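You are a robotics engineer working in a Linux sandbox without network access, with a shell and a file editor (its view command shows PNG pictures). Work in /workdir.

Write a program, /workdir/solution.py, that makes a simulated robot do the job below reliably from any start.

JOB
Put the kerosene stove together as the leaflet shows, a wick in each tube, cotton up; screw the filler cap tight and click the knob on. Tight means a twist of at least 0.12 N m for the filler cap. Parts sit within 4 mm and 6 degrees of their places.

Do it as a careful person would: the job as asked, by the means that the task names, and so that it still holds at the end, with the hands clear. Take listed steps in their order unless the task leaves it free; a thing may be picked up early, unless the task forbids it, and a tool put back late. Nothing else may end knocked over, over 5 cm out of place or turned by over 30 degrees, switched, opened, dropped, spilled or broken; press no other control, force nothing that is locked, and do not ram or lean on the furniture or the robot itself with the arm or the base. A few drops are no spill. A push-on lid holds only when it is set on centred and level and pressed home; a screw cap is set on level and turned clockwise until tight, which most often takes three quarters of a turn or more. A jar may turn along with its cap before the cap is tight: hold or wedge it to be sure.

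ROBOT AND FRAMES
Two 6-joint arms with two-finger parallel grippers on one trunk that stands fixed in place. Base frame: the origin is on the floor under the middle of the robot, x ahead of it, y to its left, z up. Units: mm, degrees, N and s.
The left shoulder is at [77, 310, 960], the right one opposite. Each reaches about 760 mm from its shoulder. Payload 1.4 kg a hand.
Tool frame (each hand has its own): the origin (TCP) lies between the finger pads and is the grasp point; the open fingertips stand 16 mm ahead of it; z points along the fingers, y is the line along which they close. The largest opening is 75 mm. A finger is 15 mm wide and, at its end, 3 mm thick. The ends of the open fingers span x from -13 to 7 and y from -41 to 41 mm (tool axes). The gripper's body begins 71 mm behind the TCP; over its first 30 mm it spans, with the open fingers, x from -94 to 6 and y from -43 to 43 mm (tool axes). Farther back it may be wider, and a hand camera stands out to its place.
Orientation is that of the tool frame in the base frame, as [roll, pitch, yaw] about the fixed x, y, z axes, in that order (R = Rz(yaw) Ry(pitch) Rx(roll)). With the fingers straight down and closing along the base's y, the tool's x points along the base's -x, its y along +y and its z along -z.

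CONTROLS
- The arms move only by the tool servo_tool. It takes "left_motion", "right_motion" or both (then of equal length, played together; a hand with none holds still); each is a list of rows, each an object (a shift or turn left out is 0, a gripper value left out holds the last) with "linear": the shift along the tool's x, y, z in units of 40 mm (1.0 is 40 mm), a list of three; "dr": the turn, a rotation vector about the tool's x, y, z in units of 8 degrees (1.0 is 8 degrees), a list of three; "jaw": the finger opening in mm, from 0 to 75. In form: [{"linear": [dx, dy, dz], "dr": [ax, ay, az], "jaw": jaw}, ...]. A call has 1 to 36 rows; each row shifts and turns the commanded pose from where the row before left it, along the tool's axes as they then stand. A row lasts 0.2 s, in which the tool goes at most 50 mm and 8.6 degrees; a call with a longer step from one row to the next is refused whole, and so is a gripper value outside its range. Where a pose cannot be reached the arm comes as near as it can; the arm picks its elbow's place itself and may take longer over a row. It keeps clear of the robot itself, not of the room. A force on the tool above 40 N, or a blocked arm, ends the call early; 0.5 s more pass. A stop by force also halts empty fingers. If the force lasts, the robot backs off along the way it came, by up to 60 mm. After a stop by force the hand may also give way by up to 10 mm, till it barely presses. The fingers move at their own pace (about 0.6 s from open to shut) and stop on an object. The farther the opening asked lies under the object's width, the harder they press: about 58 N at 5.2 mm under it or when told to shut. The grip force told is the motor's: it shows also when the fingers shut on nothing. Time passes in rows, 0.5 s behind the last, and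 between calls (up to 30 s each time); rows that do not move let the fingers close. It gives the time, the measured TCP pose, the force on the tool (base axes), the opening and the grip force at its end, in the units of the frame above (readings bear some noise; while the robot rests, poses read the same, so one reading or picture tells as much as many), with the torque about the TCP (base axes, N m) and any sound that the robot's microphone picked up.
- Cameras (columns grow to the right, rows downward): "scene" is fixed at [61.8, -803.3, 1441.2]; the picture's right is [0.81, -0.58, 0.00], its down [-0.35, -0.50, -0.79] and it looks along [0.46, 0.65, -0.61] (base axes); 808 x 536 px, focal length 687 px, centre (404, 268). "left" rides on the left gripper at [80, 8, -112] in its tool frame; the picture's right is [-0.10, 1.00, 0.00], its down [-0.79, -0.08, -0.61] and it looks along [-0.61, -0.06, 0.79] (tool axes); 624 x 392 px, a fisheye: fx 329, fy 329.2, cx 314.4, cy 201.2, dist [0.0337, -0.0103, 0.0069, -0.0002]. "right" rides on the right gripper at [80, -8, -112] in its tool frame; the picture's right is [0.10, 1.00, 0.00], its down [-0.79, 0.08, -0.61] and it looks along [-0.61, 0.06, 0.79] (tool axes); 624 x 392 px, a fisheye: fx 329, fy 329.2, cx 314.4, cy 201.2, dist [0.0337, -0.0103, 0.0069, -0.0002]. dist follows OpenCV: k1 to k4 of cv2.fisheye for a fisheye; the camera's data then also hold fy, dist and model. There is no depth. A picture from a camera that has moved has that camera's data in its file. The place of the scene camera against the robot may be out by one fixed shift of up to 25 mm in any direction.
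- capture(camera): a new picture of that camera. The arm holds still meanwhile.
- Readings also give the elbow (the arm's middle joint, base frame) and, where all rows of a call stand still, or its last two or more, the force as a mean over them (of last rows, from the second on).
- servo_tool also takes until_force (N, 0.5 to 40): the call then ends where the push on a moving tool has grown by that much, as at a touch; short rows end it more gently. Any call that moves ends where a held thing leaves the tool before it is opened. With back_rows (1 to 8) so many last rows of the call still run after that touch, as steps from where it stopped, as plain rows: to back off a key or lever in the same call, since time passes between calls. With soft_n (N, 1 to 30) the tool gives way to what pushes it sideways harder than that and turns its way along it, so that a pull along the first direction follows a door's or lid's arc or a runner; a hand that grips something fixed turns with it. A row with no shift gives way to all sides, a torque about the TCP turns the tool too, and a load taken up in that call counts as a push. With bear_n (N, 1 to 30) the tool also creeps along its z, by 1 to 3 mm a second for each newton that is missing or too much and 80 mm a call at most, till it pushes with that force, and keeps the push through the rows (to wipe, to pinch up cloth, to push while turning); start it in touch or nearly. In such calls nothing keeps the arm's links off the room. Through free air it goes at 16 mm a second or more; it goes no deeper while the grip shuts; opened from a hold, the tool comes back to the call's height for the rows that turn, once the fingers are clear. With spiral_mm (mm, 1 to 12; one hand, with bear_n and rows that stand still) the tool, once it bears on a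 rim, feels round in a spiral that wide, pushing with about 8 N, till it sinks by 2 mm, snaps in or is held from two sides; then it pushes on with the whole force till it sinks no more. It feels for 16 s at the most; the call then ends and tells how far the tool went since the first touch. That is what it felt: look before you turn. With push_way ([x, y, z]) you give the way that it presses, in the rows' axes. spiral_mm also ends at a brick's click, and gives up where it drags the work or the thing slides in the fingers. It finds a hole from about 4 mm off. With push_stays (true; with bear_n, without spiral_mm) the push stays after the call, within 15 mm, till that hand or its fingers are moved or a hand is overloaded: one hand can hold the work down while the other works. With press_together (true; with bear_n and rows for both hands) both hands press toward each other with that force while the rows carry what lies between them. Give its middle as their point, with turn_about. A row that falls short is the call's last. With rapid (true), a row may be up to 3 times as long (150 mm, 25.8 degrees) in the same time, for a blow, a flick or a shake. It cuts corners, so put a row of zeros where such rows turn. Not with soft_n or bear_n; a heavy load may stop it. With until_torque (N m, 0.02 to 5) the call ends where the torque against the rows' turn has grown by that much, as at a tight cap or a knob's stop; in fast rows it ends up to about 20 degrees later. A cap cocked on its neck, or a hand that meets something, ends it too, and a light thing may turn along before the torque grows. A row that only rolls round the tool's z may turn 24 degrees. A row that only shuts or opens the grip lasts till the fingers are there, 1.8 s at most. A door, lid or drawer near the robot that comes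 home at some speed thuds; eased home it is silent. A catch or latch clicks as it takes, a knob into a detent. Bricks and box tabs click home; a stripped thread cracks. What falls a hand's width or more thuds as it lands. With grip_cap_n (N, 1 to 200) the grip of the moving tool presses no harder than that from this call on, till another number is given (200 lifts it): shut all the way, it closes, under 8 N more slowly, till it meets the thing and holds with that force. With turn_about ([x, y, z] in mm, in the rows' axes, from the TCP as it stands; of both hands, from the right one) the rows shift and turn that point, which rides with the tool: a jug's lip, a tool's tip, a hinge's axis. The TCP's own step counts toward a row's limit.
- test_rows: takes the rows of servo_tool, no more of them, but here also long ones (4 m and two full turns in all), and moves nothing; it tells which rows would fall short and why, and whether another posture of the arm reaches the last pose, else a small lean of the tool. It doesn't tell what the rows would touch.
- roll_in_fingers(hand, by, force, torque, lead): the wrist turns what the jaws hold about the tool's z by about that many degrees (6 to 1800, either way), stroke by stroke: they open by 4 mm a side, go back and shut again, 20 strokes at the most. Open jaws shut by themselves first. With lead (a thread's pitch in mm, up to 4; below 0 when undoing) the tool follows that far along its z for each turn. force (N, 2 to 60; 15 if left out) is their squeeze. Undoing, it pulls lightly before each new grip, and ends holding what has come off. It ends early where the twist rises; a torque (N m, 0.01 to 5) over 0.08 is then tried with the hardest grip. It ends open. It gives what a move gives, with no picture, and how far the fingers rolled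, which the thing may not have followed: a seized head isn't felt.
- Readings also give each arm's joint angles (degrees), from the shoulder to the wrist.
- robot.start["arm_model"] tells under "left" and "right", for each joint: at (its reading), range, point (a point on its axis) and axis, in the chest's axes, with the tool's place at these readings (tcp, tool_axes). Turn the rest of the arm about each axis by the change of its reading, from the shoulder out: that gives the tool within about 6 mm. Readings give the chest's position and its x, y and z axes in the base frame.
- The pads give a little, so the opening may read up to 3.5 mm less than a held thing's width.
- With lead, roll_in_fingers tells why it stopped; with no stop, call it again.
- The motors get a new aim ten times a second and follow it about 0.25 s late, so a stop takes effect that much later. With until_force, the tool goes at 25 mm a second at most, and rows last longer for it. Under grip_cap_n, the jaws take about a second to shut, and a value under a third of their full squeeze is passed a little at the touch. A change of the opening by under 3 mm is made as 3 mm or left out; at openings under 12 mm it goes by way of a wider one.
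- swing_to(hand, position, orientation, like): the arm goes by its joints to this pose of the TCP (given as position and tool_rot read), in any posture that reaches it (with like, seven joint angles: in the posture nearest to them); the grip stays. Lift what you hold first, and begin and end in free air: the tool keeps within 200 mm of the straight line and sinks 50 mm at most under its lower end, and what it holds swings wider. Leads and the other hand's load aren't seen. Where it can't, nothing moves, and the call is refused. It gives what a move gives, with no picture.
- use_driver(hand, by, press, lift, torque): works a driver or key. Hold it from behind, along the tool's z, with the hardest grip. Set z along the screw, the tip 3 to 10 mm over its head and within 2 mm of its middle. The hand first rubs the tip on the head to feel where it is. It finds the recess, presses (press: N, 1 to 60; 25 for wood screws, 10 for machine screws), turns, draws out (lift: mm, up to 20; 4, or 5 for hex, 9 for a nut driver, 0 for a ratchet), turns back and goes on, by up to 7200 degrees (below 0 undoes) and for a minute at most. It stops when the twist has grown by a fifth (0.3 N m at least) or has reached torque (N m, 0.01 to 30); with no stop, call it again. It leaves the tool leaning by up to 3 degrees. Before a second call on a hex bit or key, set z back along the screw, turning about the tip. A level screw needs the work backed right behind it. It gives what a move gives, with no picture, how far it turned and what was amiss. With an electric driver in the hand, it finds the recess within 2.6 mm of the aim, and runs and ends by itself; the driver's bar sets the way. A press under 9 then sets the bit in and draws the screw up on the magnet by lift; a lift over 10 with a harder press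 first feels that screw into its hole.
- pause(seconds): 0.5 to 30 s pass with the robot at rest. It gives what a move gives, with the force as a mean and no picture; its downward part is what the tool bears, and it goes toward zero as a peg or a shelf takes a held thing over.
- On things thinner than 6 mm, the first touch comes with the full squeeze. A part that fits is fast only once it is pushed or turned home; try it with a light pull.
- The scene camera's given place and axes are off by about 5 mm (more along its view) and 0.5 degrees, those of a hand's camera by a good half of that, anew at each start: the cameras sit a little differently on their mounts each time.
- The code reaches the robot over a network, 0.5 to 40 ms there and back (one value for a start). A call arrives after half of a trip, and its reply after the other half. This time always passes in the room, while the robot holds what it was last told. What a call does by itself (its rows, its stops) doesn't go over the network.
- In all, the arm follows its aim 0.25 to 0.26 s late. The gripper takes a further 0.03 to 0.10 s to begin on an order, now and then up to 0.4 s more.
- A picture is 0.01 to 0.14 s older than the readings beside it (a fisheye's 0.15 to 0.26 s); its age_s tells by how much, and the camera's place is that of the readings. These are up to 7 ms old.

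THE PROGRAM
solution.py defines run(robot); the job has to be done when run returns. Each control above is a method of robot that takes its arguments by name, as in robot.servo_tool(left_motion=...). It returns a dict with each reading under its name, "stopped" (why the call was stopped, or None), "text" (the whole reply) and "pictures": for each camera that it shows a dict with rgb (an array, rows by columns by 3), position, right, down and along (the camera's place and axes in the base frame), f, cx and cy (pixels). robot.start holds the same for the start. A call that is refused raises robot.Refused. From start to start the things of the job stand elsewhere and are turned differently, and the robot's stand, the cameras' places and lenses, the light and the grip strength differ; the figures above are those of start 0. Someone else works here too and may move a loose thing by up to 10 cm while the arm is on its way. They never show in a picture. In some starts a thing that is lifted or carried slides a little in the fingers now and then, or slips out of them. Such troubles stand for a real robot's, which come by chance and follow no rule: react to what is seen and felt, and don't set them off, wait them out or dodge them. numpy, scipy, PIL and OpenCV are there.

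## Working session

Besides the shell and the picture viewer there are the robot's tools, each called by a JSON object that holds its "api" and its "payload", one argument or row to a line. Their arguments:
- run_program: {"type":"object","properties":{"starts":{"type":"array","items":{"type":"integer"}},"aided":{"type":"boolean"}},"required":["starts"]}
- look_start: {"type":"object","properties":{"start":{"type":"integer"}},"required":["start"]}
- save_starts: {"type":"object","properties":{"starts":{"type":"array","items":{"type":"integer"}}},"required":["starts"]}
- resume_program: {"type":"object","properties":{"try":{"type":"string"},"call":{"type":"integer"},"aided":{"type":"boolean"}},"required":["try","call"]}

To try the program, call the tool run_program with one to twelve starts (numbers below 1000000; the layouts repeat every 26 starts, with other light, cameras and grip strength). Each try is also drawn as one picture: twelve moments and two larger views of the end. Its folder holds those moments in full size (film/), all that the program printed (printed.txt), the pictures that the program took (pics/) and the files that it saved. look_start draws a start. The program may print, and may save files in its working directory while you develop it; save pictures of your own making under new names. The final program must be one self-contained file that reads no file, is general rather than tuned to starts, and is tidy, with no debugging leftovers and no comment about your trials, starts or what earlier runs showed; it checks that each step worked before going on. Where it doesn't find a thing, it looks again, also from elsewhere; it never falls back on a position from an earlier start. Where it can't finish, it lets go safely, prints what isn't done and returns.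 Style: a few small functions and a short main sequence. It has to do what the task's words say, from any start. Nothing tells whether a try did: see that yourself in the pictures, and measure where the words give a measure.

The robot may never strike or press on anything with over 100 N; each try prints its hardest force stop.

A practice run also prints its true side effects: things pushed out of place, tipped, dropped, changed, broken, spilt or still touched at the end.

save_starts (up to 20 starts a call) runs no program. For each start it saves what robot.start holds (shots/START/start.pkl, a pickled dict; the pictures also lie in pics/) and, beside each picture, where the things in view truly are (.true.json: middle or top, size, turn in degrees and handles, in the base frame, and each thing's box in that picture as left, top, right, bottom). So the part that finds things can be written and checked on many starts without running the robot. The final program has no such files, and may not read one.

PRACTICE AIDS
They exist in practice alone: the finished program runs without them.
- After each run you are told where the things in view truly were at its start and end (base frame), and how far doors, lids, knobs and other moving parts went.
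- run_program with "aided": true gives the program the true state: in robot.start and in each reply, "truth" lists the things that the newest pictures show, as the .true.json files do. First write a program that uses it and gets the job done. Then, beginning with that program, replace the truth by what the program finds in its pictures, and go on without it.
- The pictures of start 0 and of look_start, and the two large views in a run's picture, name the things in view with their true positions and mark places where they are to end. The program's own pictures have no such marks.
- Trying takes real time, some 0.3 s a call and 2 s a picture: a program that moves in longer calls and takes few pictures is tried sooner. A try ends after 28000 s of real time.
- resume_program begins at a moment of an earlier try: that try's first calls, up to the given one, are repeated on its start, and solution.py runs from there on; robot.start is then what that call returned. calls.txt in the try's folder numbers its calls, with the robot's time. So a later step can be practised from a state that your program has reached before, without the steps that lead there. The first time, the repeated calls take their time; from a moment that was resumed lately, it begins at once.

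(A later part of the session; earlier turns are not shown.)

```bash
cd /workdir && ls && cat mk.sh && wc -l src/* solution.py
```

```text
a.txt
a1.txt
a2.txt
arm0.py
ba.py
baf.py
base.py
core.py
dev.py
ed.py
err8.pkl
exp1.py
exp2.py
exp3.py
f1.txt
f2.txt
fake.py
fin.sh
geo.json
geo0.py
hand.py
hyp0.pkl
hyp1.pkl
lg.sh
log.txt
lying.pkl
mk.sh
off.py
pics
pv.py
pw.py
replay.py
rp.py
runs
see0.py
shapefit.py
shots
sm.sh
solution.py
src
src_030
src_036
src_039
src_040
src_044
src_045
src_ok025
src_old1
start0
t1.py
t10.py
t11.py
t12.py
t13.py
t14.py
t15.py
t16.py
t17.py
t18.py
t19.py
t2.py
t20.py
t21.py
t22.py
t23.py
t24.py
t25.py
t26.py
t27.py
t28.py
t29.py
t3.py
t30.py
t31.py
t32.py
t33.py
t34.py
t35.py
t36.py
t37.py
t38.py
t39.py
t4.py
t40.py
t41.py
t42.py
t43.py
t44.py
t45.py
t46.py
t47.py
t48.py
t49.py
t5.py
t50.py
t51.py
t52.py
t53.py
t54.py
t55.py
t56.py
t57.py
t6.py
t60.py
t61.py
t62.py
t63.py
t64.py
t65.py
t66.py
t67.py
t68.py
t69.py
t7.py
t70.py
t71.py
t72.py
t73.py
t74.py
t8.py
t9.py
tools.py
v
x1.py
x10.py
x11.py
x12.py
x2.py
x3.py
x4.py
x5.py
x6.py
x7.py
x8.py
x9.py
xcommon.py
xlax.py
xlog.py
xrun.py
xsend.py
zo.py
#!/bin/sh
# ./mk.sh            -> final solution.py ;  ./mk.sh extra.py ... -> core + extras
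cd /workdir; cat src/[a-z]_*.py > core.py; cat core.py "$@" > solution.py; python3 -c "import ast;ast.parse(open('solution.py').read())"
    94 src/a_math.py
   180 src/b_shapes.py
   133 src/c_see.py
   139 src/d_world.py
   253 src/e_arm.py
    93 src/e_parts.py
   236 src/f_find.py
   123 src/g_plan.py
   205 src/h_move.py
   119 src/i_main.py
  1575 solution.py
  3150 total
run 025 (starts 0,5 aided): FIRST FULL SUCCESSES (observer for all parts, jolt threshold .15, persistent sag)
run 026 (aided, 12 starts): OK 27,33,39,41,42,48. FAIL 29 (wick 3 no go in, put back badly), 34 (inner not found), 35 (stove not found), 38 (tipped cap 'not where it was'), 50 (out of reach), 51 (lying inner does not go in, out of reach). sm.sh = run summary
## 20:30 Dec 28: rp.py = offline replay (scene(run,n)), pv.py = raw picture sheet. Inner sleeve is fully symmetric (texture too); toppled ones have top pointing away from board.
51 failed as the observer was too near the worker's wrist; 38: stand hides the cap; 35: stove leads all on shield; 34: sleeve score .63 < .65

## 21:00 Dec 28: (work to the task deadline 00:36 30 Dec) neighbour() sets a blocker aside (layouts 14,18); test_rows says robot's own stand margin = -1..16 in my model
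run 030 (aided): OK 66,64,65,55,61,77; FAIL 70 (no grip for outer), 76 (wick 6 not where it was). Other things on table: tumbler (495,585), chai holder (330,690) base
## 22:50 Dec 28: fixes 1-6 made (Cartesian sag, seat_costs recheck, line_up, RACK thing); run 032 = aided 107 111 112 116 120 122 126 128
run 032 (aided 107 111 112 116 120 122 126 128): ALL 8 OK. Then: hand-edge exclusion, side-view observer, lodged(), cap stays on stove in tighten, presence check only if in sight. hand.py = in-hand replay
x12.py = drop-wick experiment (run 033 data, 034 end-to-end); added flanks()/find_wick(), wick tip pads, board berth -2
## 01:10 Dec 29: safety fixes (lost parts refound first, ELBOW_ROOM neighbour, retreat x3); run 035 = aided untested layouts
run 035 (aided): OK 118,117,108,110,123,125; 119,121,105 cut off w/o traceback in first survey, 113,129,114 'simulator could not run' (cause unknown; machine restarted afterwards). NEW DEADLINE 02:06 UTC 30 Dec
```

```bash
cd /workdir && cat src/i_main* && diff -r src_045 src
```

```text
# ---------------------------------------------------------------- the job

ATTEMPTS = 12


def tighten(world, cap):
    """Runs the cap down in a grip that slips before the stove turns, then pulls it tight in a hard one."""
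    arm, angle = plan_strokes(world, cap)
    approach(arm, cap)
    yaw, snug = untwist(cap.pose)[5], False

    def tool(turned):
        return world.stove.place() @ frame((*NECK, height), np.multiply.outer(yaw - turned, Z)) @ cap.grip
    for _ in range(1800 // angle):
        height = np.clip(cap.place()[2, 3] - .5, NECK_SHOULDER, cap.seat[2, 3])
        force, step, stroke, limit = (200, 1, 20, .32) if snug else (22, 40, angle, .15)
        arm.settle(tool(0), 1)
        arm.grip(0, force)
        if not cap.fits(arm.width):
            leave(arm, cap, 'the filler cap is not on the neck')
        for turned in np.array_split(np.linspace(0, stroke, stroke // min(step, 6) + 1)[1:], -(-stroke // step)):
            arm.glide(arm.joints_for(tool(turned)), push=2)
            resists = arm.reply[arm.side + '_wrist_torque'][2] > limit
            if resists:
                arm.send(arm.joints)
                break
        arm.grip(cap.width + PLAY)
        cap.loosen((.3, .3, 1, .3, .3, 0))
        world.see([arm.glance()], [cap])
        if snug and resists:
            break
        snug = resists
        arm.glide(arm.joints_for(tool(np.linspace(turned[-1], 0, stroke // 7 + 2))))
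    arm.slide(raised(arm.place(), HOVER))
    if not (snug and resists and cap.pose[2, 3] < NECK_SHOULDER + 3):
        raise Trouble('the filler cap is not tight')


def press(world, knob):
    """Pushes the knob down with the shut fingertips, harder and harder, until it snaps on."""
    leans = np.arange(10, 41, 5)
    tips = ROUND[:, None] @ pointing(knob.shape.rings[-1, 3] * Z, 0, leans) @ frame((-6, 0, -16))
    costs = np.array([strain(arm, knob.place() @ tips.reshape(-1, 4, 4), HOVER, 40, [*arm.other().body, knob])
                      for arm in world.arms]).reshape(2, -1, len(leans)) + ((leans - 10) / 10) ** 2
    k, *best = np.unravel_index(costs.argmin(), costs.shape)
    arm, tip = world.arms[k], knob.seat @ tips[tuple(best)]
    arm.other().park()
    arm.jaw = 40
    arm.travel(raised(world.stove.place() @ tip, HOVER))
    arm.glance()
    arm.slide(raised(world.stove.place() @ tip, 10))
    arm.glance()
    arm.grip(0)
    arm.settle(raised(world.stove.place() @ tip, 10))
    arm.slide(world.stove.place() @ tip, 3)
    for force in range(4, 36, 4):
        arm.glide(arm.joints_for(world.stove.place() @ tip[None]), push=force)
        if world.clicked:
            break
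    arm.glide(np.array([arm.joints] * 4), push=np.linspace(force, 0, 5)[1:])
    arm.slide(raised(arm.place(), HOVER))
    arm.grip(40)
    if not world.clicked:
        if not seated([arm], knob):
            knob.lose()
        raise Trouble('the knob has not clicked on')


def inspect(world, spreader):
    """Looks from above whether a knock has shoved the stove, or thrown the spreader off its sleeve."""
    for along in (0 * Z, 2 * Y, 2 * X):
        picture = view(world, spreader.middle() + 70 * BALL[:60] - 20 * Z, 280, along)
        world.see([picture], world.landmarks, (22, 22, 0, 0, 0, 11))
        if world.see([picture], [spreader], (3, 3, 2, 3, 3, 0))[0] > .45:
            return
    spreader.lose()
    raise Trouble('the flame spreader has come off')


def install(world, part, finish=None):
    """Brings a part to its seat and finishes it there; after trouble, starts over from where it is."""
    for attempt in range(ATTEMPTS):
        try:
            if attempt:
                retreat(world)
            for _ in range(5):
                if part.carrier is not part.base:
                    move(world, part)
            if part.carrier is part.base:
                return finish and finish(world, part)
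        except Trouble as trouble:
            print(f'{trouble}; trying again')
            part.dislike += world.rng.uniform(0, 2, len(part.dislike))
    raise Trouble(f'gave up on the {part.name}')


def run(robot):
    world = World()
    world.stand.put(frame((-450, 0, -752)))
    world.arms = [Arm(robot, world, side) for side in ('left', 'right')]
    cap, knob, wicks, inner, spreader, outer, shield, support = stove_parts(world)
    to_do = [cap, knob, *wicks, inner, spreader, outer, shield, support]
    try:
        find_stove(world)
        for wick, cup in zip(wicks, CUPS):
            wick.put(frame((*cup, 0)), .3)
        find(world, [shield, support, knob, cap, outer, inner, spreader])
        while to_do:
            install(world, to_do[0], {cap: tighten, knob: press}.get(to_do[0]))
            to_do.pop(0)
            if spreader not in to_do:
                install(world, spreader, inspect)
    except (Trouble, robot.Refused) as trouble:
        print(f'{trouble}. Not done: ' + ', '.join(part.name for part in to_do))
    for _ in range(3):
        try:
            return retreat(world)
        except (Trouble, robot.Refused) as trouble:
            print(f'The hands are not clear: {trouble}')
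diff -r src_045/e_arm.py src/e_arm.py
157,158c157,160
<     def route(self, goal, margin=18):
<         """A chain of postures to the goal that keeps clear of everything, by two random trees that meet."""
---
>     def route(self, goal):
>         """A chain of postures to the goal that keeps clear of everything, by two random trees that meet.
> 
>         The margin is wide at first, and narrows as the search goes on."""
170c172
<             own, other = trees[k % 2], trees[1 - k % 2]
---
>             own, other, margin = trees[k % 2], trees[1 - k % 2], max(18, 32 - k / 10)
197a200
>         self.sag = 0 * self.sag
diff -r src_045/h_move.py src/h_move.py
161a162
>     sought = part.pose is None and part.shape is not WICK
167c168
<     if part.caught():
---
>     if part.caught() or sought and part.at_seat():
diff -r src_045/i_main.py src/i_main.py
68a69,79
> def inspect(world, spreader):
>     """Looks from above whether a knock has shoved the stove, or thrown the spreader off its sleeve."""
>     for along in (0 * Z, 2 * Y, 2 * X):
>         picture = view(world, spreader.middle() + 70 * BALL[:60] - 20 * Z, 280, along)
>         world.see([picture], world.landmarks, (22, 22, 0, 0, 0, 11))
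>         if world.see([picture], [spreader], (3, 3, 2, 3, 3, 0))[0] > .45:
>             return
>     spreader.lose()
>     raise Trouble('the flame spreader has come off')
> 
> 
99a111,112
>             if spreader not in to_do:
>                 install(world, spreader, inspect)
```

```bash
cd /workdir && cat src/a_math.py src/b_shapes.py src/c_see.py
```

```text
"""Assembles the kerosene stove: knob, filler cap, wicks, sleeves, spreader, shield, pan support.

Lengths are in mm and angles in degrees. The world frame lies on the work board under the stove.
"""
from contextlib import suppress
from functools import partial
from itertools import product

import cv2
import numpy as np
from numpy.linalg import inv, norm
from scipy.sparse.csgraph import dijkstra
from scipy.spatial import ConvexHull
from scipy.spatial.transform import Rotation

X, Y, Z = np.eye(3)
RAD = np.pi / 180
BUNCH = 16


class Trouble(Exception):
    """A step did not go as it should."""


# ---------------------------------------------------------------- geometry

def frame(shift=(0, 0, 0), turn=(0, 0, 0)):
    """Rigid transforms from shifts and rotation vectors, which broadcast."""
    shift, turn = np.broadcast_arrays(np.asarray(shift, float), np.asarray(turn, float))
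    m = np.tile(np.eye(4), shift.shape[:-1] + (1, 1))
    m[..., :3, :3] = Rotation.from_rotvec(turn.reshape(-1, 3) * RAD).as_matrix().reshape(m[..., :3, :3].shape)
    m[..., :3, 3] = shift
    return m


def spin(axis, angle):
    return frame(turn=np.multiply.outer(angle, axis))


def twist(v):
    return frame(v[..., :3], v[..., 3:])


def untwist(m):
    return np.r_[m[:3, 3], Rotation.from_matrix(m[:3, :3]).as_rotvec(degrees=True)]


def adjoint(m):
    """Carries a twist from frame m to the frame that m is given in."""
    r = m[:3, :3]
    return np.block([[r, np.cross(m[:3, 3], r.T).T * RAD], [0 * r, r]])


def apply(m, points):
    return points @ np.swapaxes(m[..., :3, :3], -1, -2) + m[..., None, :3, 3]


def unit(v):
    return v / (norm(v, axis=-1, keepdims=True) + 1e-12)


def polar(radius, angle):
    return radius * np.cos(angle * RAD), radius * np.sin(angle * RAD)


def grid(*axes):
    return np.stack(np.meshgrid(*axes, indexing='ij'), -1).reshape(-1, len(axes)).astype(float)


def batches(items, size):
    return [items[k:k + size] for k in range(0, len(items), size)]


def bunches(points):
    """Points in bunches of near neighbours, each led by its most central one."""
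    if len(points) <= BUNCH:
        return np.resize(points[norm(points - points.mean(0), axis=1).argsort()], (1, BUNCH, 3))
    points, half = points[points[:, np.ptp(points, axis=0).argmax()].argsort()], -len(points) // (2 * BUNCH) * -BUNCH
    return np.r_[bunches(points[:half]), bunches(points[half:])]


def pointing(place, yaw, pitch):
    """Tool pose: fingers down, leant away from the camera's side by pitch, then turned by yaw."""
    return frame(place) @ spin(Z, yaw) @ spin(Y, 180 - np.asarray(pitch, float))


def raised(pose, height):
    return frame(np.multiply.outer(height, Z)) @ pose


def tilt_of(pose):
    return np.arccos(np.clip(pose[..., 2, 2], -1, 1)) / RAD


# ---------------------------------------------------------------- shapes

# Mean and spread of (green - red, yellow - blue, brightness), in log units.
PAINTS = {
    'air': ((-.06, .17, 5.0), (.15, .2, .5)),
    'board': ((-.03, .15, 5.35), (.04, .07, .22)),
    'side': ((-.13, .31, 4.8), (.05, .08, .25)),
    'wood': ((-.26, .45, 4.9), (.1, .13, .28)),
    'cup': ((-.21, .5, 4.6), (.06, .13, .34)),
    'hand': ((-.05, .13, 4.1), (.05, .08, .5)),
    'green': ((.32, .19, 4.4), (.14, .09, .3)),
    'leaf': ((.33, .17, 4.7), (.15, .09, .3)),
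    'moss': ((.5, .14, 4.15), (.12, .09, .25)),
    'brass': ((-.26, 1.2, 4.5), (.12, .32, .45)),
    'gilt': ((-.2, 1.1, 4.75), (.13, .4, .45)),
    'bore': ((-.4, 1.55, 3.7), (.1, .45, .4)),
    'red': ((-.95, .62, 4.7), (.28, .2, .32)),
    'hole': ((-1.35, .85, 3.7), (.45, .3, .5)),
    'black': ((-.06, .17, 4.1), (.05, .09, .35)),
    'steel': ((-.06, .21, 4.75), (.06, .09, .33)),
    'dotted': ((-.08, .24, 4.7), (.06, .1, .33)),
    'inside': ((-.06, .2, 4.35), (.05, .07, .3)),
    'rim': ((-.02, .1, 5.15), (.05, .09, .4)),
    'disc': ((0, .06, 5.2), (.04, .06, .3)),
    'tin': ((-.1, .28, 4.6), (.06, .11, .3)),
    'cotton': ((-.06, .21, 5.05), (.05, .1, .4)),
}
PAINT = {name: k for k, name in enumerate(PAINTS)}
HUE, HUE_SPREAD = np.array(list(PAINTS.values())).transpose(1, 0, 2)
BACKGROUND = [PAINT[name] for name in ('air', 'board', 'side', 'wood')]


def beads(lengths, gap):
    """Evenly spaced fractions along pieces of these lengths, and the piece that each lies on."""
    n = np.round(lengths / gap).astype(int)
    piece = np.repeat(np.arange(len(n)), n)
    return piece, (np.arange(n.sum()) - (np.cumsum(n) - n)[piece] + .5) / n[piece]


class Shape:
    """A body of lathes (x, y, [(radius, z, paint), ...]) and convex blocks (corners, paint)."""

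    def __init__(self, lathes=(), blocks=()):
        self.bands = np.reshape([(x, y, a[0], a[1], b[0], b[1] + 1e-3 * (a[1] == b[1]), PAINT[a[2]])
                                 for x, y, line in lathes for a, b in zip(line, line[1:])], (-1, 7))
        self.rings = np.reshape([(x, y, *v[:2]) for x, y, line in lathes for v in line], (-1, 4))
        self.tubes = [(x, y, *np.sort([v[:2] for v in line], 0)[[0, -1]].T) for x, y, line in lathes]
        self.blocks, edges = [], []
        for corners, paint in blocks:
            hull = ConvexHull(corners)
            faces = hull.equations
            self.blocks.append((np.unique(faces.round(5), axis=0), PAINT[paint]))
            edges += [hull.points[np.delete(hull.simplices[i], k)] for (i, k), j in np.ndenumerate(hull.neighbors)
                      if j > i and faces[i, :3] @ faces[j, :3] < .99]
        self.edges = np.reshape(edges, (-1, 2, 3))
        points = self.outline(1e4 * X, 4)[0]
        self.middle = (points.min(0) + points.max(0)) / 2
        self.radius = norm(points - self.middle, axis=1).max() + 2

    def outline(self, eye, gap):
        """Points and tangents on the edges, and on the silhouettes as seen from the eye."""
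        x, y, r0, z0, r1, z1, _ = self.bands.T
        cos = (r0 + (eye[2] - z0) * (r1 - r0) / (z1 - z0)) / np.hypot(eye[0] - x, eye[1] - y)
        lines = [self.edges]
        for side in (1, -1):
            a = np.arctan2(eye[1] - y, eye[0] - x) + side * np.arccos(np.clip(cos, -1, 1))
            ends = [np.c_[x + r * np.cos(a), y + r * np.sin(a), z] for r, z in ((r0, z0), (r1, z1))]
            lines.append(np.stack(ends, 1)[abs(cos) < 1])
        lines = np.concatenate(lines)
        span = lines[:, 1] - lines[:, 0]
        i, t = beads(norm(span, axis=1), gap)
        j, a = beads(2 * np.pi * self.rings[:, 2], gap)
        (x, y, r, z), (c, s) = self.rings[j].T, polar(1, 360 * a)
        return (np.r_[lines[i, 0] + t[:, None] * span[i], np.c_[x + r * c, y + r * s, z]],
                np.r_[unit(span[i]), np.c_[-s, c, 0 * a]])

    def cast(self, eye, rays):
        """Distance along each ray from the eye to the body, and the paint that it meets."""
        x, y, r0, z0, r1, z1, paints = self.bands.T[..., None]
        dx, dy, dz = rays.T
        slope = (r1 - r0) / (z1 - z0)
        x, y, r = eye[0] - x, eye[1] - y, r0 + slope * (eye[2] - z0)
        a, b = dx * dx + dy * dy - (slope * dz) ** 2, x * dx + y * dy - r * slope * dz
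        disc = b * b - a * (x * x + y * y - r * r)
        hits, paints = [], [*paints[:, 0]] * 2
        for side in (1, -1):
            t = (side * np.sqrt(abs(disc)) - b) / a
            z = eye[2] + t * dz
            hits += [*np.where((disc > 0) & (t > 0) & ((z - z0) * (z - z1) <= 0), t, np.inf)]
        for faces, paint in self.blocks:
            along = faces[:, :3] @ rays.T + 1e-12
            t = -(faces[:, :3] @ eye + faces[:, 3])[:, None] / along
            enter, leave = np.where(along < 0, t, -np.inf).max(0), np.where(along > 0, t, np.inf).min(0)
            hits.append(np.where((enter < leave) & (enter > 0), enter, np.inf))
            paints.append(paint)
        return np.min(hits, 0), np.array(paints, int)[np.argmin(hits, 0)]

    def distance(self, points):
        """How far points lie outside the body, on the safe side."""
        gaps = [(faces[:, :3] @ points.T + faces[:, 3:]).max(0) for faces, _ in self.blocks]
        for x, y, (r0, r1), (z0, z1) in self.tubes:
            r, z = np.hypot(points[:, 0] - x, points[:, 1] - y), points[:, 2]
            dr, dz = np.maximum(r - r1, r0 - r if r0 else -r1), np.maximum(z0 - z, z - z1)
            gaps.append(np.where((dr > 0) & (dz > 0), np.hypot(dr, dz), np.maximum(dr, dz)))
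        return np.min(gaps, 0)

    def skin(self, gap):
        """Points all over the surface."""
        eyes = 1e4 * np.c_[(*polar(1, np.arange(0, 180, 15)), np.zeros(12))]
        points = [self.outline(eye, gap)[0] for eye in eyes]
        for faces, _ in self.blocks:
            own = points[0][(points[0] @ faces[:, :3].T + faces[:, 3]).max(1) < .1]
            cloud = grid(*[np.arange(a, b + 1, gap) for a, b in zip(own.min(0), own.max(0))])
            points.append(cloud[abs((cloud @ faces[:, :3].T + faces[:, 3]).max(1) + gap / 2) <= gap / 2 + .1])
        points = np.concatenate(points)
        return points[np.unique((points / gap * 1.5).round(), axis=0, return_index=True)[1]]


def pipe(x, y, outer, inner, z0, z1, paint, lip=None, bore=None):
    return x, y, [(outer, z0, paint), (outer, z1, lip or paint), (inner, z1, bore or paint),
                  (inner, z0, lip or paint), (outer, z0, paint)]


def finger(side):
    sections = ((15.9, -6, 0, 2.8), (-10.6, -27.7, .5, 7.5), (-46, -61.6, 3.5, 22.2), (-48, -88, 3.8, 23.7),
                (-66, -90, 3.8, 23.7))
    cuts = [grid((back, 6.4), (side * inner, side * outer), (z,)) for z, back, inner, outer in sections]
    return Shape(blocks=[(np.r_[a, b], 'hand') for a, b in zip(cuts, cuts[1:])])


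TABLE_EDGE, TABLE_TOP = -245, -12
PAN_FLOOR, NECK_SHOULDER, TUBE_TOP, POST_SHOULDER = 75.5, 84.2, 103.2, 195.2
TUBES = [polar(40, 22.5 + 45 * k) for k in range(8)]
POSTS = [polar(90, 120 * k) for k in range(3)]
CUPS = [(-160, 69 + 38 * k) for k in range(8)]
NECK, PIN = polar(94.1, 162), polar(122.3, 207)

STOVE = Shape(
    [(0, 0, [(110, 0, 'green'), (115, 5, 'green'), (115, 45.7, 'green'), (105.8, 56.4, 'green'), (0, 62, '')]),
     (0, 0, [(0, 69.6, 'steel'), (74.8, 69.6, 'steel'), (74.8, PAN_FLOOR, 'steel'), (0, PAN_FLOOR, '')]),
     pipe(0, 0, 74.8, 72.3, PAN_FLOOR, 83, 'steel', 'rim'),
     (*NECK, [(11.5, 56, 'steel'), (11.5, 84.2, 'steel'), (9.85, 84.2, 'brass'), (9.85, 94.4, 'brass'),
              (7.6, 94.4, 'inside'), (0, 94.4, '')]),
     (*PIN, [(3.3, 66, 'steel'), (3.3, 79, 'steel'), (0, 79, '')])]
    + [pipe(*at, 7.9, 5.85, PAN_FLOOR, TUBE_TOP, 'brass', bore='bore') for at in TUBES]
    + [(*at, [(6.1, 56, 'green'), (6.1, POST_SHOULDER, 'green'), (3.5, POST_SHOULDER, 'steel'),
              (3.5, 203, 'steel'), (1.5, 207, 'steel'), (0, 207, '')]) for at in POSTS],
    [(apply(spin(Z, 207), grid((50, 130.6), (-5, 5), (63, 66))), 'steel')])
RACK = Shape([pipe(*at, 9.7, 6.5, 0, 14, 'cup') for at in CUPS])
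BOARD = Shape(blocks=[(grid((-215, 125), (-420, 420), (-.02, 0)), 'board'),
                      (grid((-215, 125), (-420, 420), (TABLE_TOP, -.02)), 'side')])
TABLE = Shape(blocks=[(grid((TABLE_EDGE, 400), (-900, 900), (-60, TABLE_TOP)), 'wood')])
LEAFLET = Shape(blocks=[(grid((160, 400), (-100, 520), (TABLE_TOP, 260)), 'air')])
STAND = Shape([(x, y, [(65, 856, 'hand'), (65, top, 'hand'), (0, top, '')])
               for x, y, top in ((60, 300, 1100), (60, -300, 1100), (-55, 0, 1700))],
              [(grid((-95, 162), (-425, 425), (700, 856)), 'hand')])
FINGERS = {side: finger(side) for side in (1, -1)}
HAND = Shape([(-44, 0, [(0, -205, 'hand'), (32, -205, 'hand'), (32, -100, '')])],
             [(grid((-94, 10), (-46, 46), (-102, -65)), 'hand'), (grid((-98, -70), (-18, 18), (-138, -102)), 'hand'),
              (grid((-15, 80), (-12, 12), (-133, -114)), 'hand')])
CAMERA = Shape(blocks=[(grid((-15, 15), (-15, 15), (-28, 2)), 'hand')])
LIMBS = [Shape([(0, 0, [(0, -30, 'hand'), (42, -30, 'hand'), (42, end, 'hand'), (0, end, '')])])
         for end in (300, 290, 105, 105)]

WICK = Shape([(0, 0, [(0, 0, 'tin'), (3.5, 0, 'tin'), (5, 2, 'tin'), (5, 28, 'cotton'), (4.6, 29, 'cotton'),
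                      (4.6, 51.5, 'cotton'), (0, 52, '')])])
KNOB = Shape([(0, 0, [(0, 14, 'hole'), (4.3, 14, 'hole'), (4.3, 0, 'red'), (10.7, 0, 'red'), (10.8, 16, 'red'),
                      (11.3, 22, 'red'), (8.5, 28, 'red'), (0, 28, '')])])
CAP = Shape([(0, 0, [(0, 14, 'bore'), (11, 14, 'bore'), (11, 0, 'brass'), (15.1, 0, 'brass'), (15.1, 15, 'brass'),
                     (13.6, 18, 'gilt'), (0, 18, '')])])
INNER = Shape([pipe(0, 0, 29.7, 27.8, 0, 88, 'dotted', 'rim', 'inside')])
OUTER = Shape([pipe(0, 0, 52, 50.2, 0, 96, 'dotted', 'rim', 'inside')])
SHIELD = Shape([pipe(0, 0, 69.1, 67.1, 0, 112, 'green', 'leaf', 'moss')])
SPREADER = Shape([(0, 0, [(0, 0, 'inside'), (26.5, 0, 'inside'), (26.5, 8, 'inside'), (33, 8, 'disc'),
                          (33, 10, 'disc'), (7, 13.5, '')]),
                  (0, 0, [(7, 13.5, 'steel'), (7, 25.5, 'steel'), (5.5, 28, 'disc'), (0, 28, '')])])
SUPPORT = Shape([pipe(0, 0, 103, 98.5, 0, 11, 'black')] + [pipe(*at, 8.4, 4.5, 0, 11.5, 'black') for at in POSTS],
                [(apply(spin(Z, a), grid((38.6, 102), (-1.7, 1.7), (4, 25))), 'black') for a in range(30, 360, 60)])


# ---------------------------------------------------------------- pictures

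class Picture:
    """A picture from a hand's fisheye camera."""

    def __init__(self, data, camera):
        self.camera = camera
        self.rgb = data['rgb'].astype(np.float32)
        red, green, blue = np.log(self.rgb + 8).transpose(2, 0, 1)
        self.hue = np.dstack([green - red, (red + green) / 2 - blue, (red + green + blue) / 3])
        strokes = np.uint8([np.eye(11), np.eye(11)[::-1], np.eye(11)[[5] * 11], np.eye(11)[[5] * 11].T])
        around = np.min([cv2.morphologyEx(green, cv2.MORPH_CLOSE, stroke) for stroke in strokes], 0)
        self.looks = np.dstack([self.hue, cv2.GaussianBlur(np.float32(around - green > .25), (0, 0), 5)])
        self.focal, self.centre = np.array([data['f'], data['fy']]), np.array([data['cx'], data['cy']])
        self.lens = np.r_[data['dist'][::-1], 1]

    def project(self, points):
        r = norm(points[..., :2], axis=-1, keepdims=True) + 1e-9
        angle = np.arctan2(r, points[..., 2:])
        return self.centre + self.focal * points[..., :2] / r * angle * np.polyval(self.lens, angle ** 2)

    def rays(self, pixels):
        xy = (pixels - self.centre) / self.focal
        angle = bent = norm(xy, axis=-1, keepdims=True) + 1e-9
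        for _ in range(5):
            angle = bent / np.polyval(self.lens, angle ** 2)
        return np.concatenate([xy / bent * np.sin(angle), np.cos(angle)], -1)

    def holds(self, pixels):
        half = np.array(self.rgb.shape[1::-1]) / 2
        return (abs(pixels - half) < half - 4).all(-1)


def sample(image, pixels):
    flat = np.float32(pixels).reshape(-1, 2)
    rows = np.resize(flat, (len(flat) // 1024 + 1, 1024, 2))
    values = cv2.remap(image, rows, None, cv2.INTER_LINEAR, borderMode=cv2.BORDER_REPLICATE)
    return values.reshape(-1, image.shape[2])[:len(flat)].reshape(*pixels.shape[:-1], image.shape[2])


def likeness(looks, paint):
    """The log-likelihood that a paint shows this hue and this density of dark dots."""
    misses = 4 * np.log1p(((looks[..., :3] - HUE[paint]) / HUE_SPREAD[paint]) ** 2 / 7) + np.log(HUE_SPREAD[paint])
    return (paint == PAINT['dotted']) * np.minimum(200 * looks[..., 3] - 4, 5) - misses.sum(-1)


def cast(view, rays):
    """Depth and paint along rays, for a view {thing: its pose in the camera's frame}."""
    depth, paint = np.full(len(rays), np.inf), np.zeros(len(rays), int)
    for thing, pose in view.items():
        middle = apply(pose, thing.shape.middle)[0]
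        k = np.flatnonzero(middle @ middle - np.maximum(rays @ middle, 0) ** 2 < thing.shape.radius ** 2)
        if len(k):
            d, p = thing.shape.cast(inv(pose)[:3, 3], rays[k] @ pose[:3, :3])
            paint[k], depth[k] = np.where(d < depth[k], p, paint[k]), np.minimum(d, depth[k])
    return depth, paint


class Contour:
    """The visible paint borders of some things, and how they shift when these things move."""

    def __init__(self, picture, view, things, spacing):
        pieces = []
        for k, thing in enumerate(things):
            pose, eye = view[thing], inv(view[thing])[:3, 3]
            own, tangent = thing.shape.outline(eye, .7 * spacing * max(norm(eye), 120) / picture.focal[0])
            moves = np.concatenate([np.broadcast_to(np.eye(3), (len(own), 3, 3)),
                                    np.cross(np.eye(3), own[:, None]) * RAD], 1)
            pieces.append((np.full(len(own), k), apply(pose, own), tangent @ pose[:3, :3].T, moves @ pose[:3, :3].T))
        owner, points, tangent, moves = map(np.concatenate, zip(*pieces))
        pixels, depth = picture.project(points), norm(points, axis=1)
        along = picture.project(points + .1 * tangent) - pixels
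        normal = unit(along)[:, ::-1] * (1, -1)
        run = np.cumsum(np.minimum(norm(np.diff(pixels, axis=0, prepend=0), axis=1) / spacing, 1)) // 1
        k = np.flatnonzero((points[:, 2] > 10) & picture.holds(pixels) & (np.diff(run, prepend=0) > 0))
        k = k[cast(view, unit(points[k]))[0] > depth[k] - 1]
        beside = np.concatenate([pixels[k] + step * normal[k] for step in (.4, 1.8, -.4, -1.8)])
        a, far_a, b, far_b = cast(view, picture.rays(beside))[1].reshape(4, -1)
        shaded = ((far_a == PAINT['hand']) | (far_b == PAINT['hand'])) & (things[0].shape not in FINGERS.values())
        k, a, b = (values[(a != b) & ~shaded] for values in (k, far_a, far_b))
        self.picture, self.owner, self.pixels, self.normal = picture, owner[k], pixels[k], normal[k]
        self.shift = (picture.project(points[k, None] + .01 * moves[k]) - pixels[k, None]) / .01
        weight = (HUE[a] - HUE[b]) / (HUE_SPREAD[a] ** 2 + HUE_SPREAD[b] ** 2)
        contrast = (weight * (HUE[a] - HUE[b])).sum(1)
        self.weight, self.clear = weight / (contrast[:, None] + 1e-9), contrast > 1.5

    def search(self, shift, x, rng):
        """Cross-entropy search for the unknowns x, of unit prior, that lay the contour on the picture."""
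        k = rng.permutation(np.flatnonzero(self.clear))[:400]
        if len(k) < 8:
            return x
        gain, ways = np.linalg.svd(shift[k].transpose(0, 2, 1).reshape(-1, len(x)), full_matrices=False)[1:]
        ways = ways[:max(1, min(6, (gain > np.sqrt(len(k))).sum()))]
        shift, mean, cov = ways @ shift[k], np.zeros(len(ways)), 1.5 * np.eye(len(ways))
        for blur in (3, 2.6, 2.2, 1.8, 1.4):
            hue = cv2.GaussianBlur(self.picture.hue, (0, 0), blur)
            tries = np.r_[[mean], rng.multivariate_normal(mean, cov, 400)]
            pixels, step = self.pixels[k] + np.einsum('nj,kji->nki', tries, shift), 1.3 * blur * self.normal[k]
            match = ((sample(hue, pixels + step) - sample(hue, pixels - step)) * self.weight[k]).sum(2)
            best = tries[np.argsort(.002 * (tries ** 2).sum(1) - np.clip(match, -.3, .7).mean(1))[:25]]
            mean, cov = best[:8].mean(0), np.cov(best.T) + .15 * cov
        return x + mean @ ways

    def edges(self, reach):
        """Offsets along each normal, and how much an edge at each looks like the expected one."""
        steps = np.arange(-reach - 3, reach + 3.1, .5)
        pixels = self.pixels[:, None] + steps[:, None] * self.normal[:, None]
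        along = self.normal[:, None, ::-1] * (1, -1)
        rgb, hue = (sum(sample(image, pixels + k * along) for k in (-1, 0, 1)) / 3
                    for image in (self.picture.rgb, self.picture.hue))
        slope = norm(rgb[:, 8:-2] + rgb[:, 7:-3] + rgb[:, 6:-4] - rgb[:, 4:-6] - rgb[:, 3:-7] - rgb[:, 2:-8], axis=2)
        low, mid, high = slope[:, :-2], slope[:, 1:-1], slope[:, 2:]
        match = ((hue[:, 11:-1] - hue[:, 1:-11]) * self.weight[:, None]).sum(2)
        match = np.where(self.clear[:, None], np.clip(2 * match - .2, 0, 1), .6)
        offsets = steps[6:-6] + np.clip(.25 * (high - low) / np.maximum(2 * mid - low - high, 1e-6), -1, 1)
        return offsets, ((mid >= low) & (mid > high)) * match * mid ** 2 / (mid ** 2 + 45 ** 2)

    def refine(self, shift, x, reach):
        """Draws the contour onto nearby edges; gives the unknowns x and their covariance.

        One more unknown allows for glare and blur, which make a thing look stouter or slimmer."""
        offsets, strength = self.edges(reach)
        outward = np.sign(((self.pixels - self.pixels.sum(0) / max(len(offsets), 1)) * self.normal).sum(1))
        gain, x, step = np.c_[(shift * self.normal[:, None]).sum(2), .6 * outward], np.r_[x, 0], np.zeros(len(x) + 1)
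        for width in np.linspace(reach / 2, reach / 6 + .35, 5):
            pull = strength * np.exp(-.5 * ((offsets - (gain @ step)[:, None]) / width) ** 2)
            aim, self.found = (pull * offsets).sum(1) / (pull.sum(1) + 1e-9), pull.sum(1) / (pull.sum(1) + .15)
            weight = self.found / (2.25 + width ** 2)
            cov = inv(gain.T @ (gain * weight[:, None]) + np.eye(len(x)))
            step = cov @ (gain.T @ (weight * aim) - x)
        return (x + step)[:-1], cov[:-1, :-1]
```

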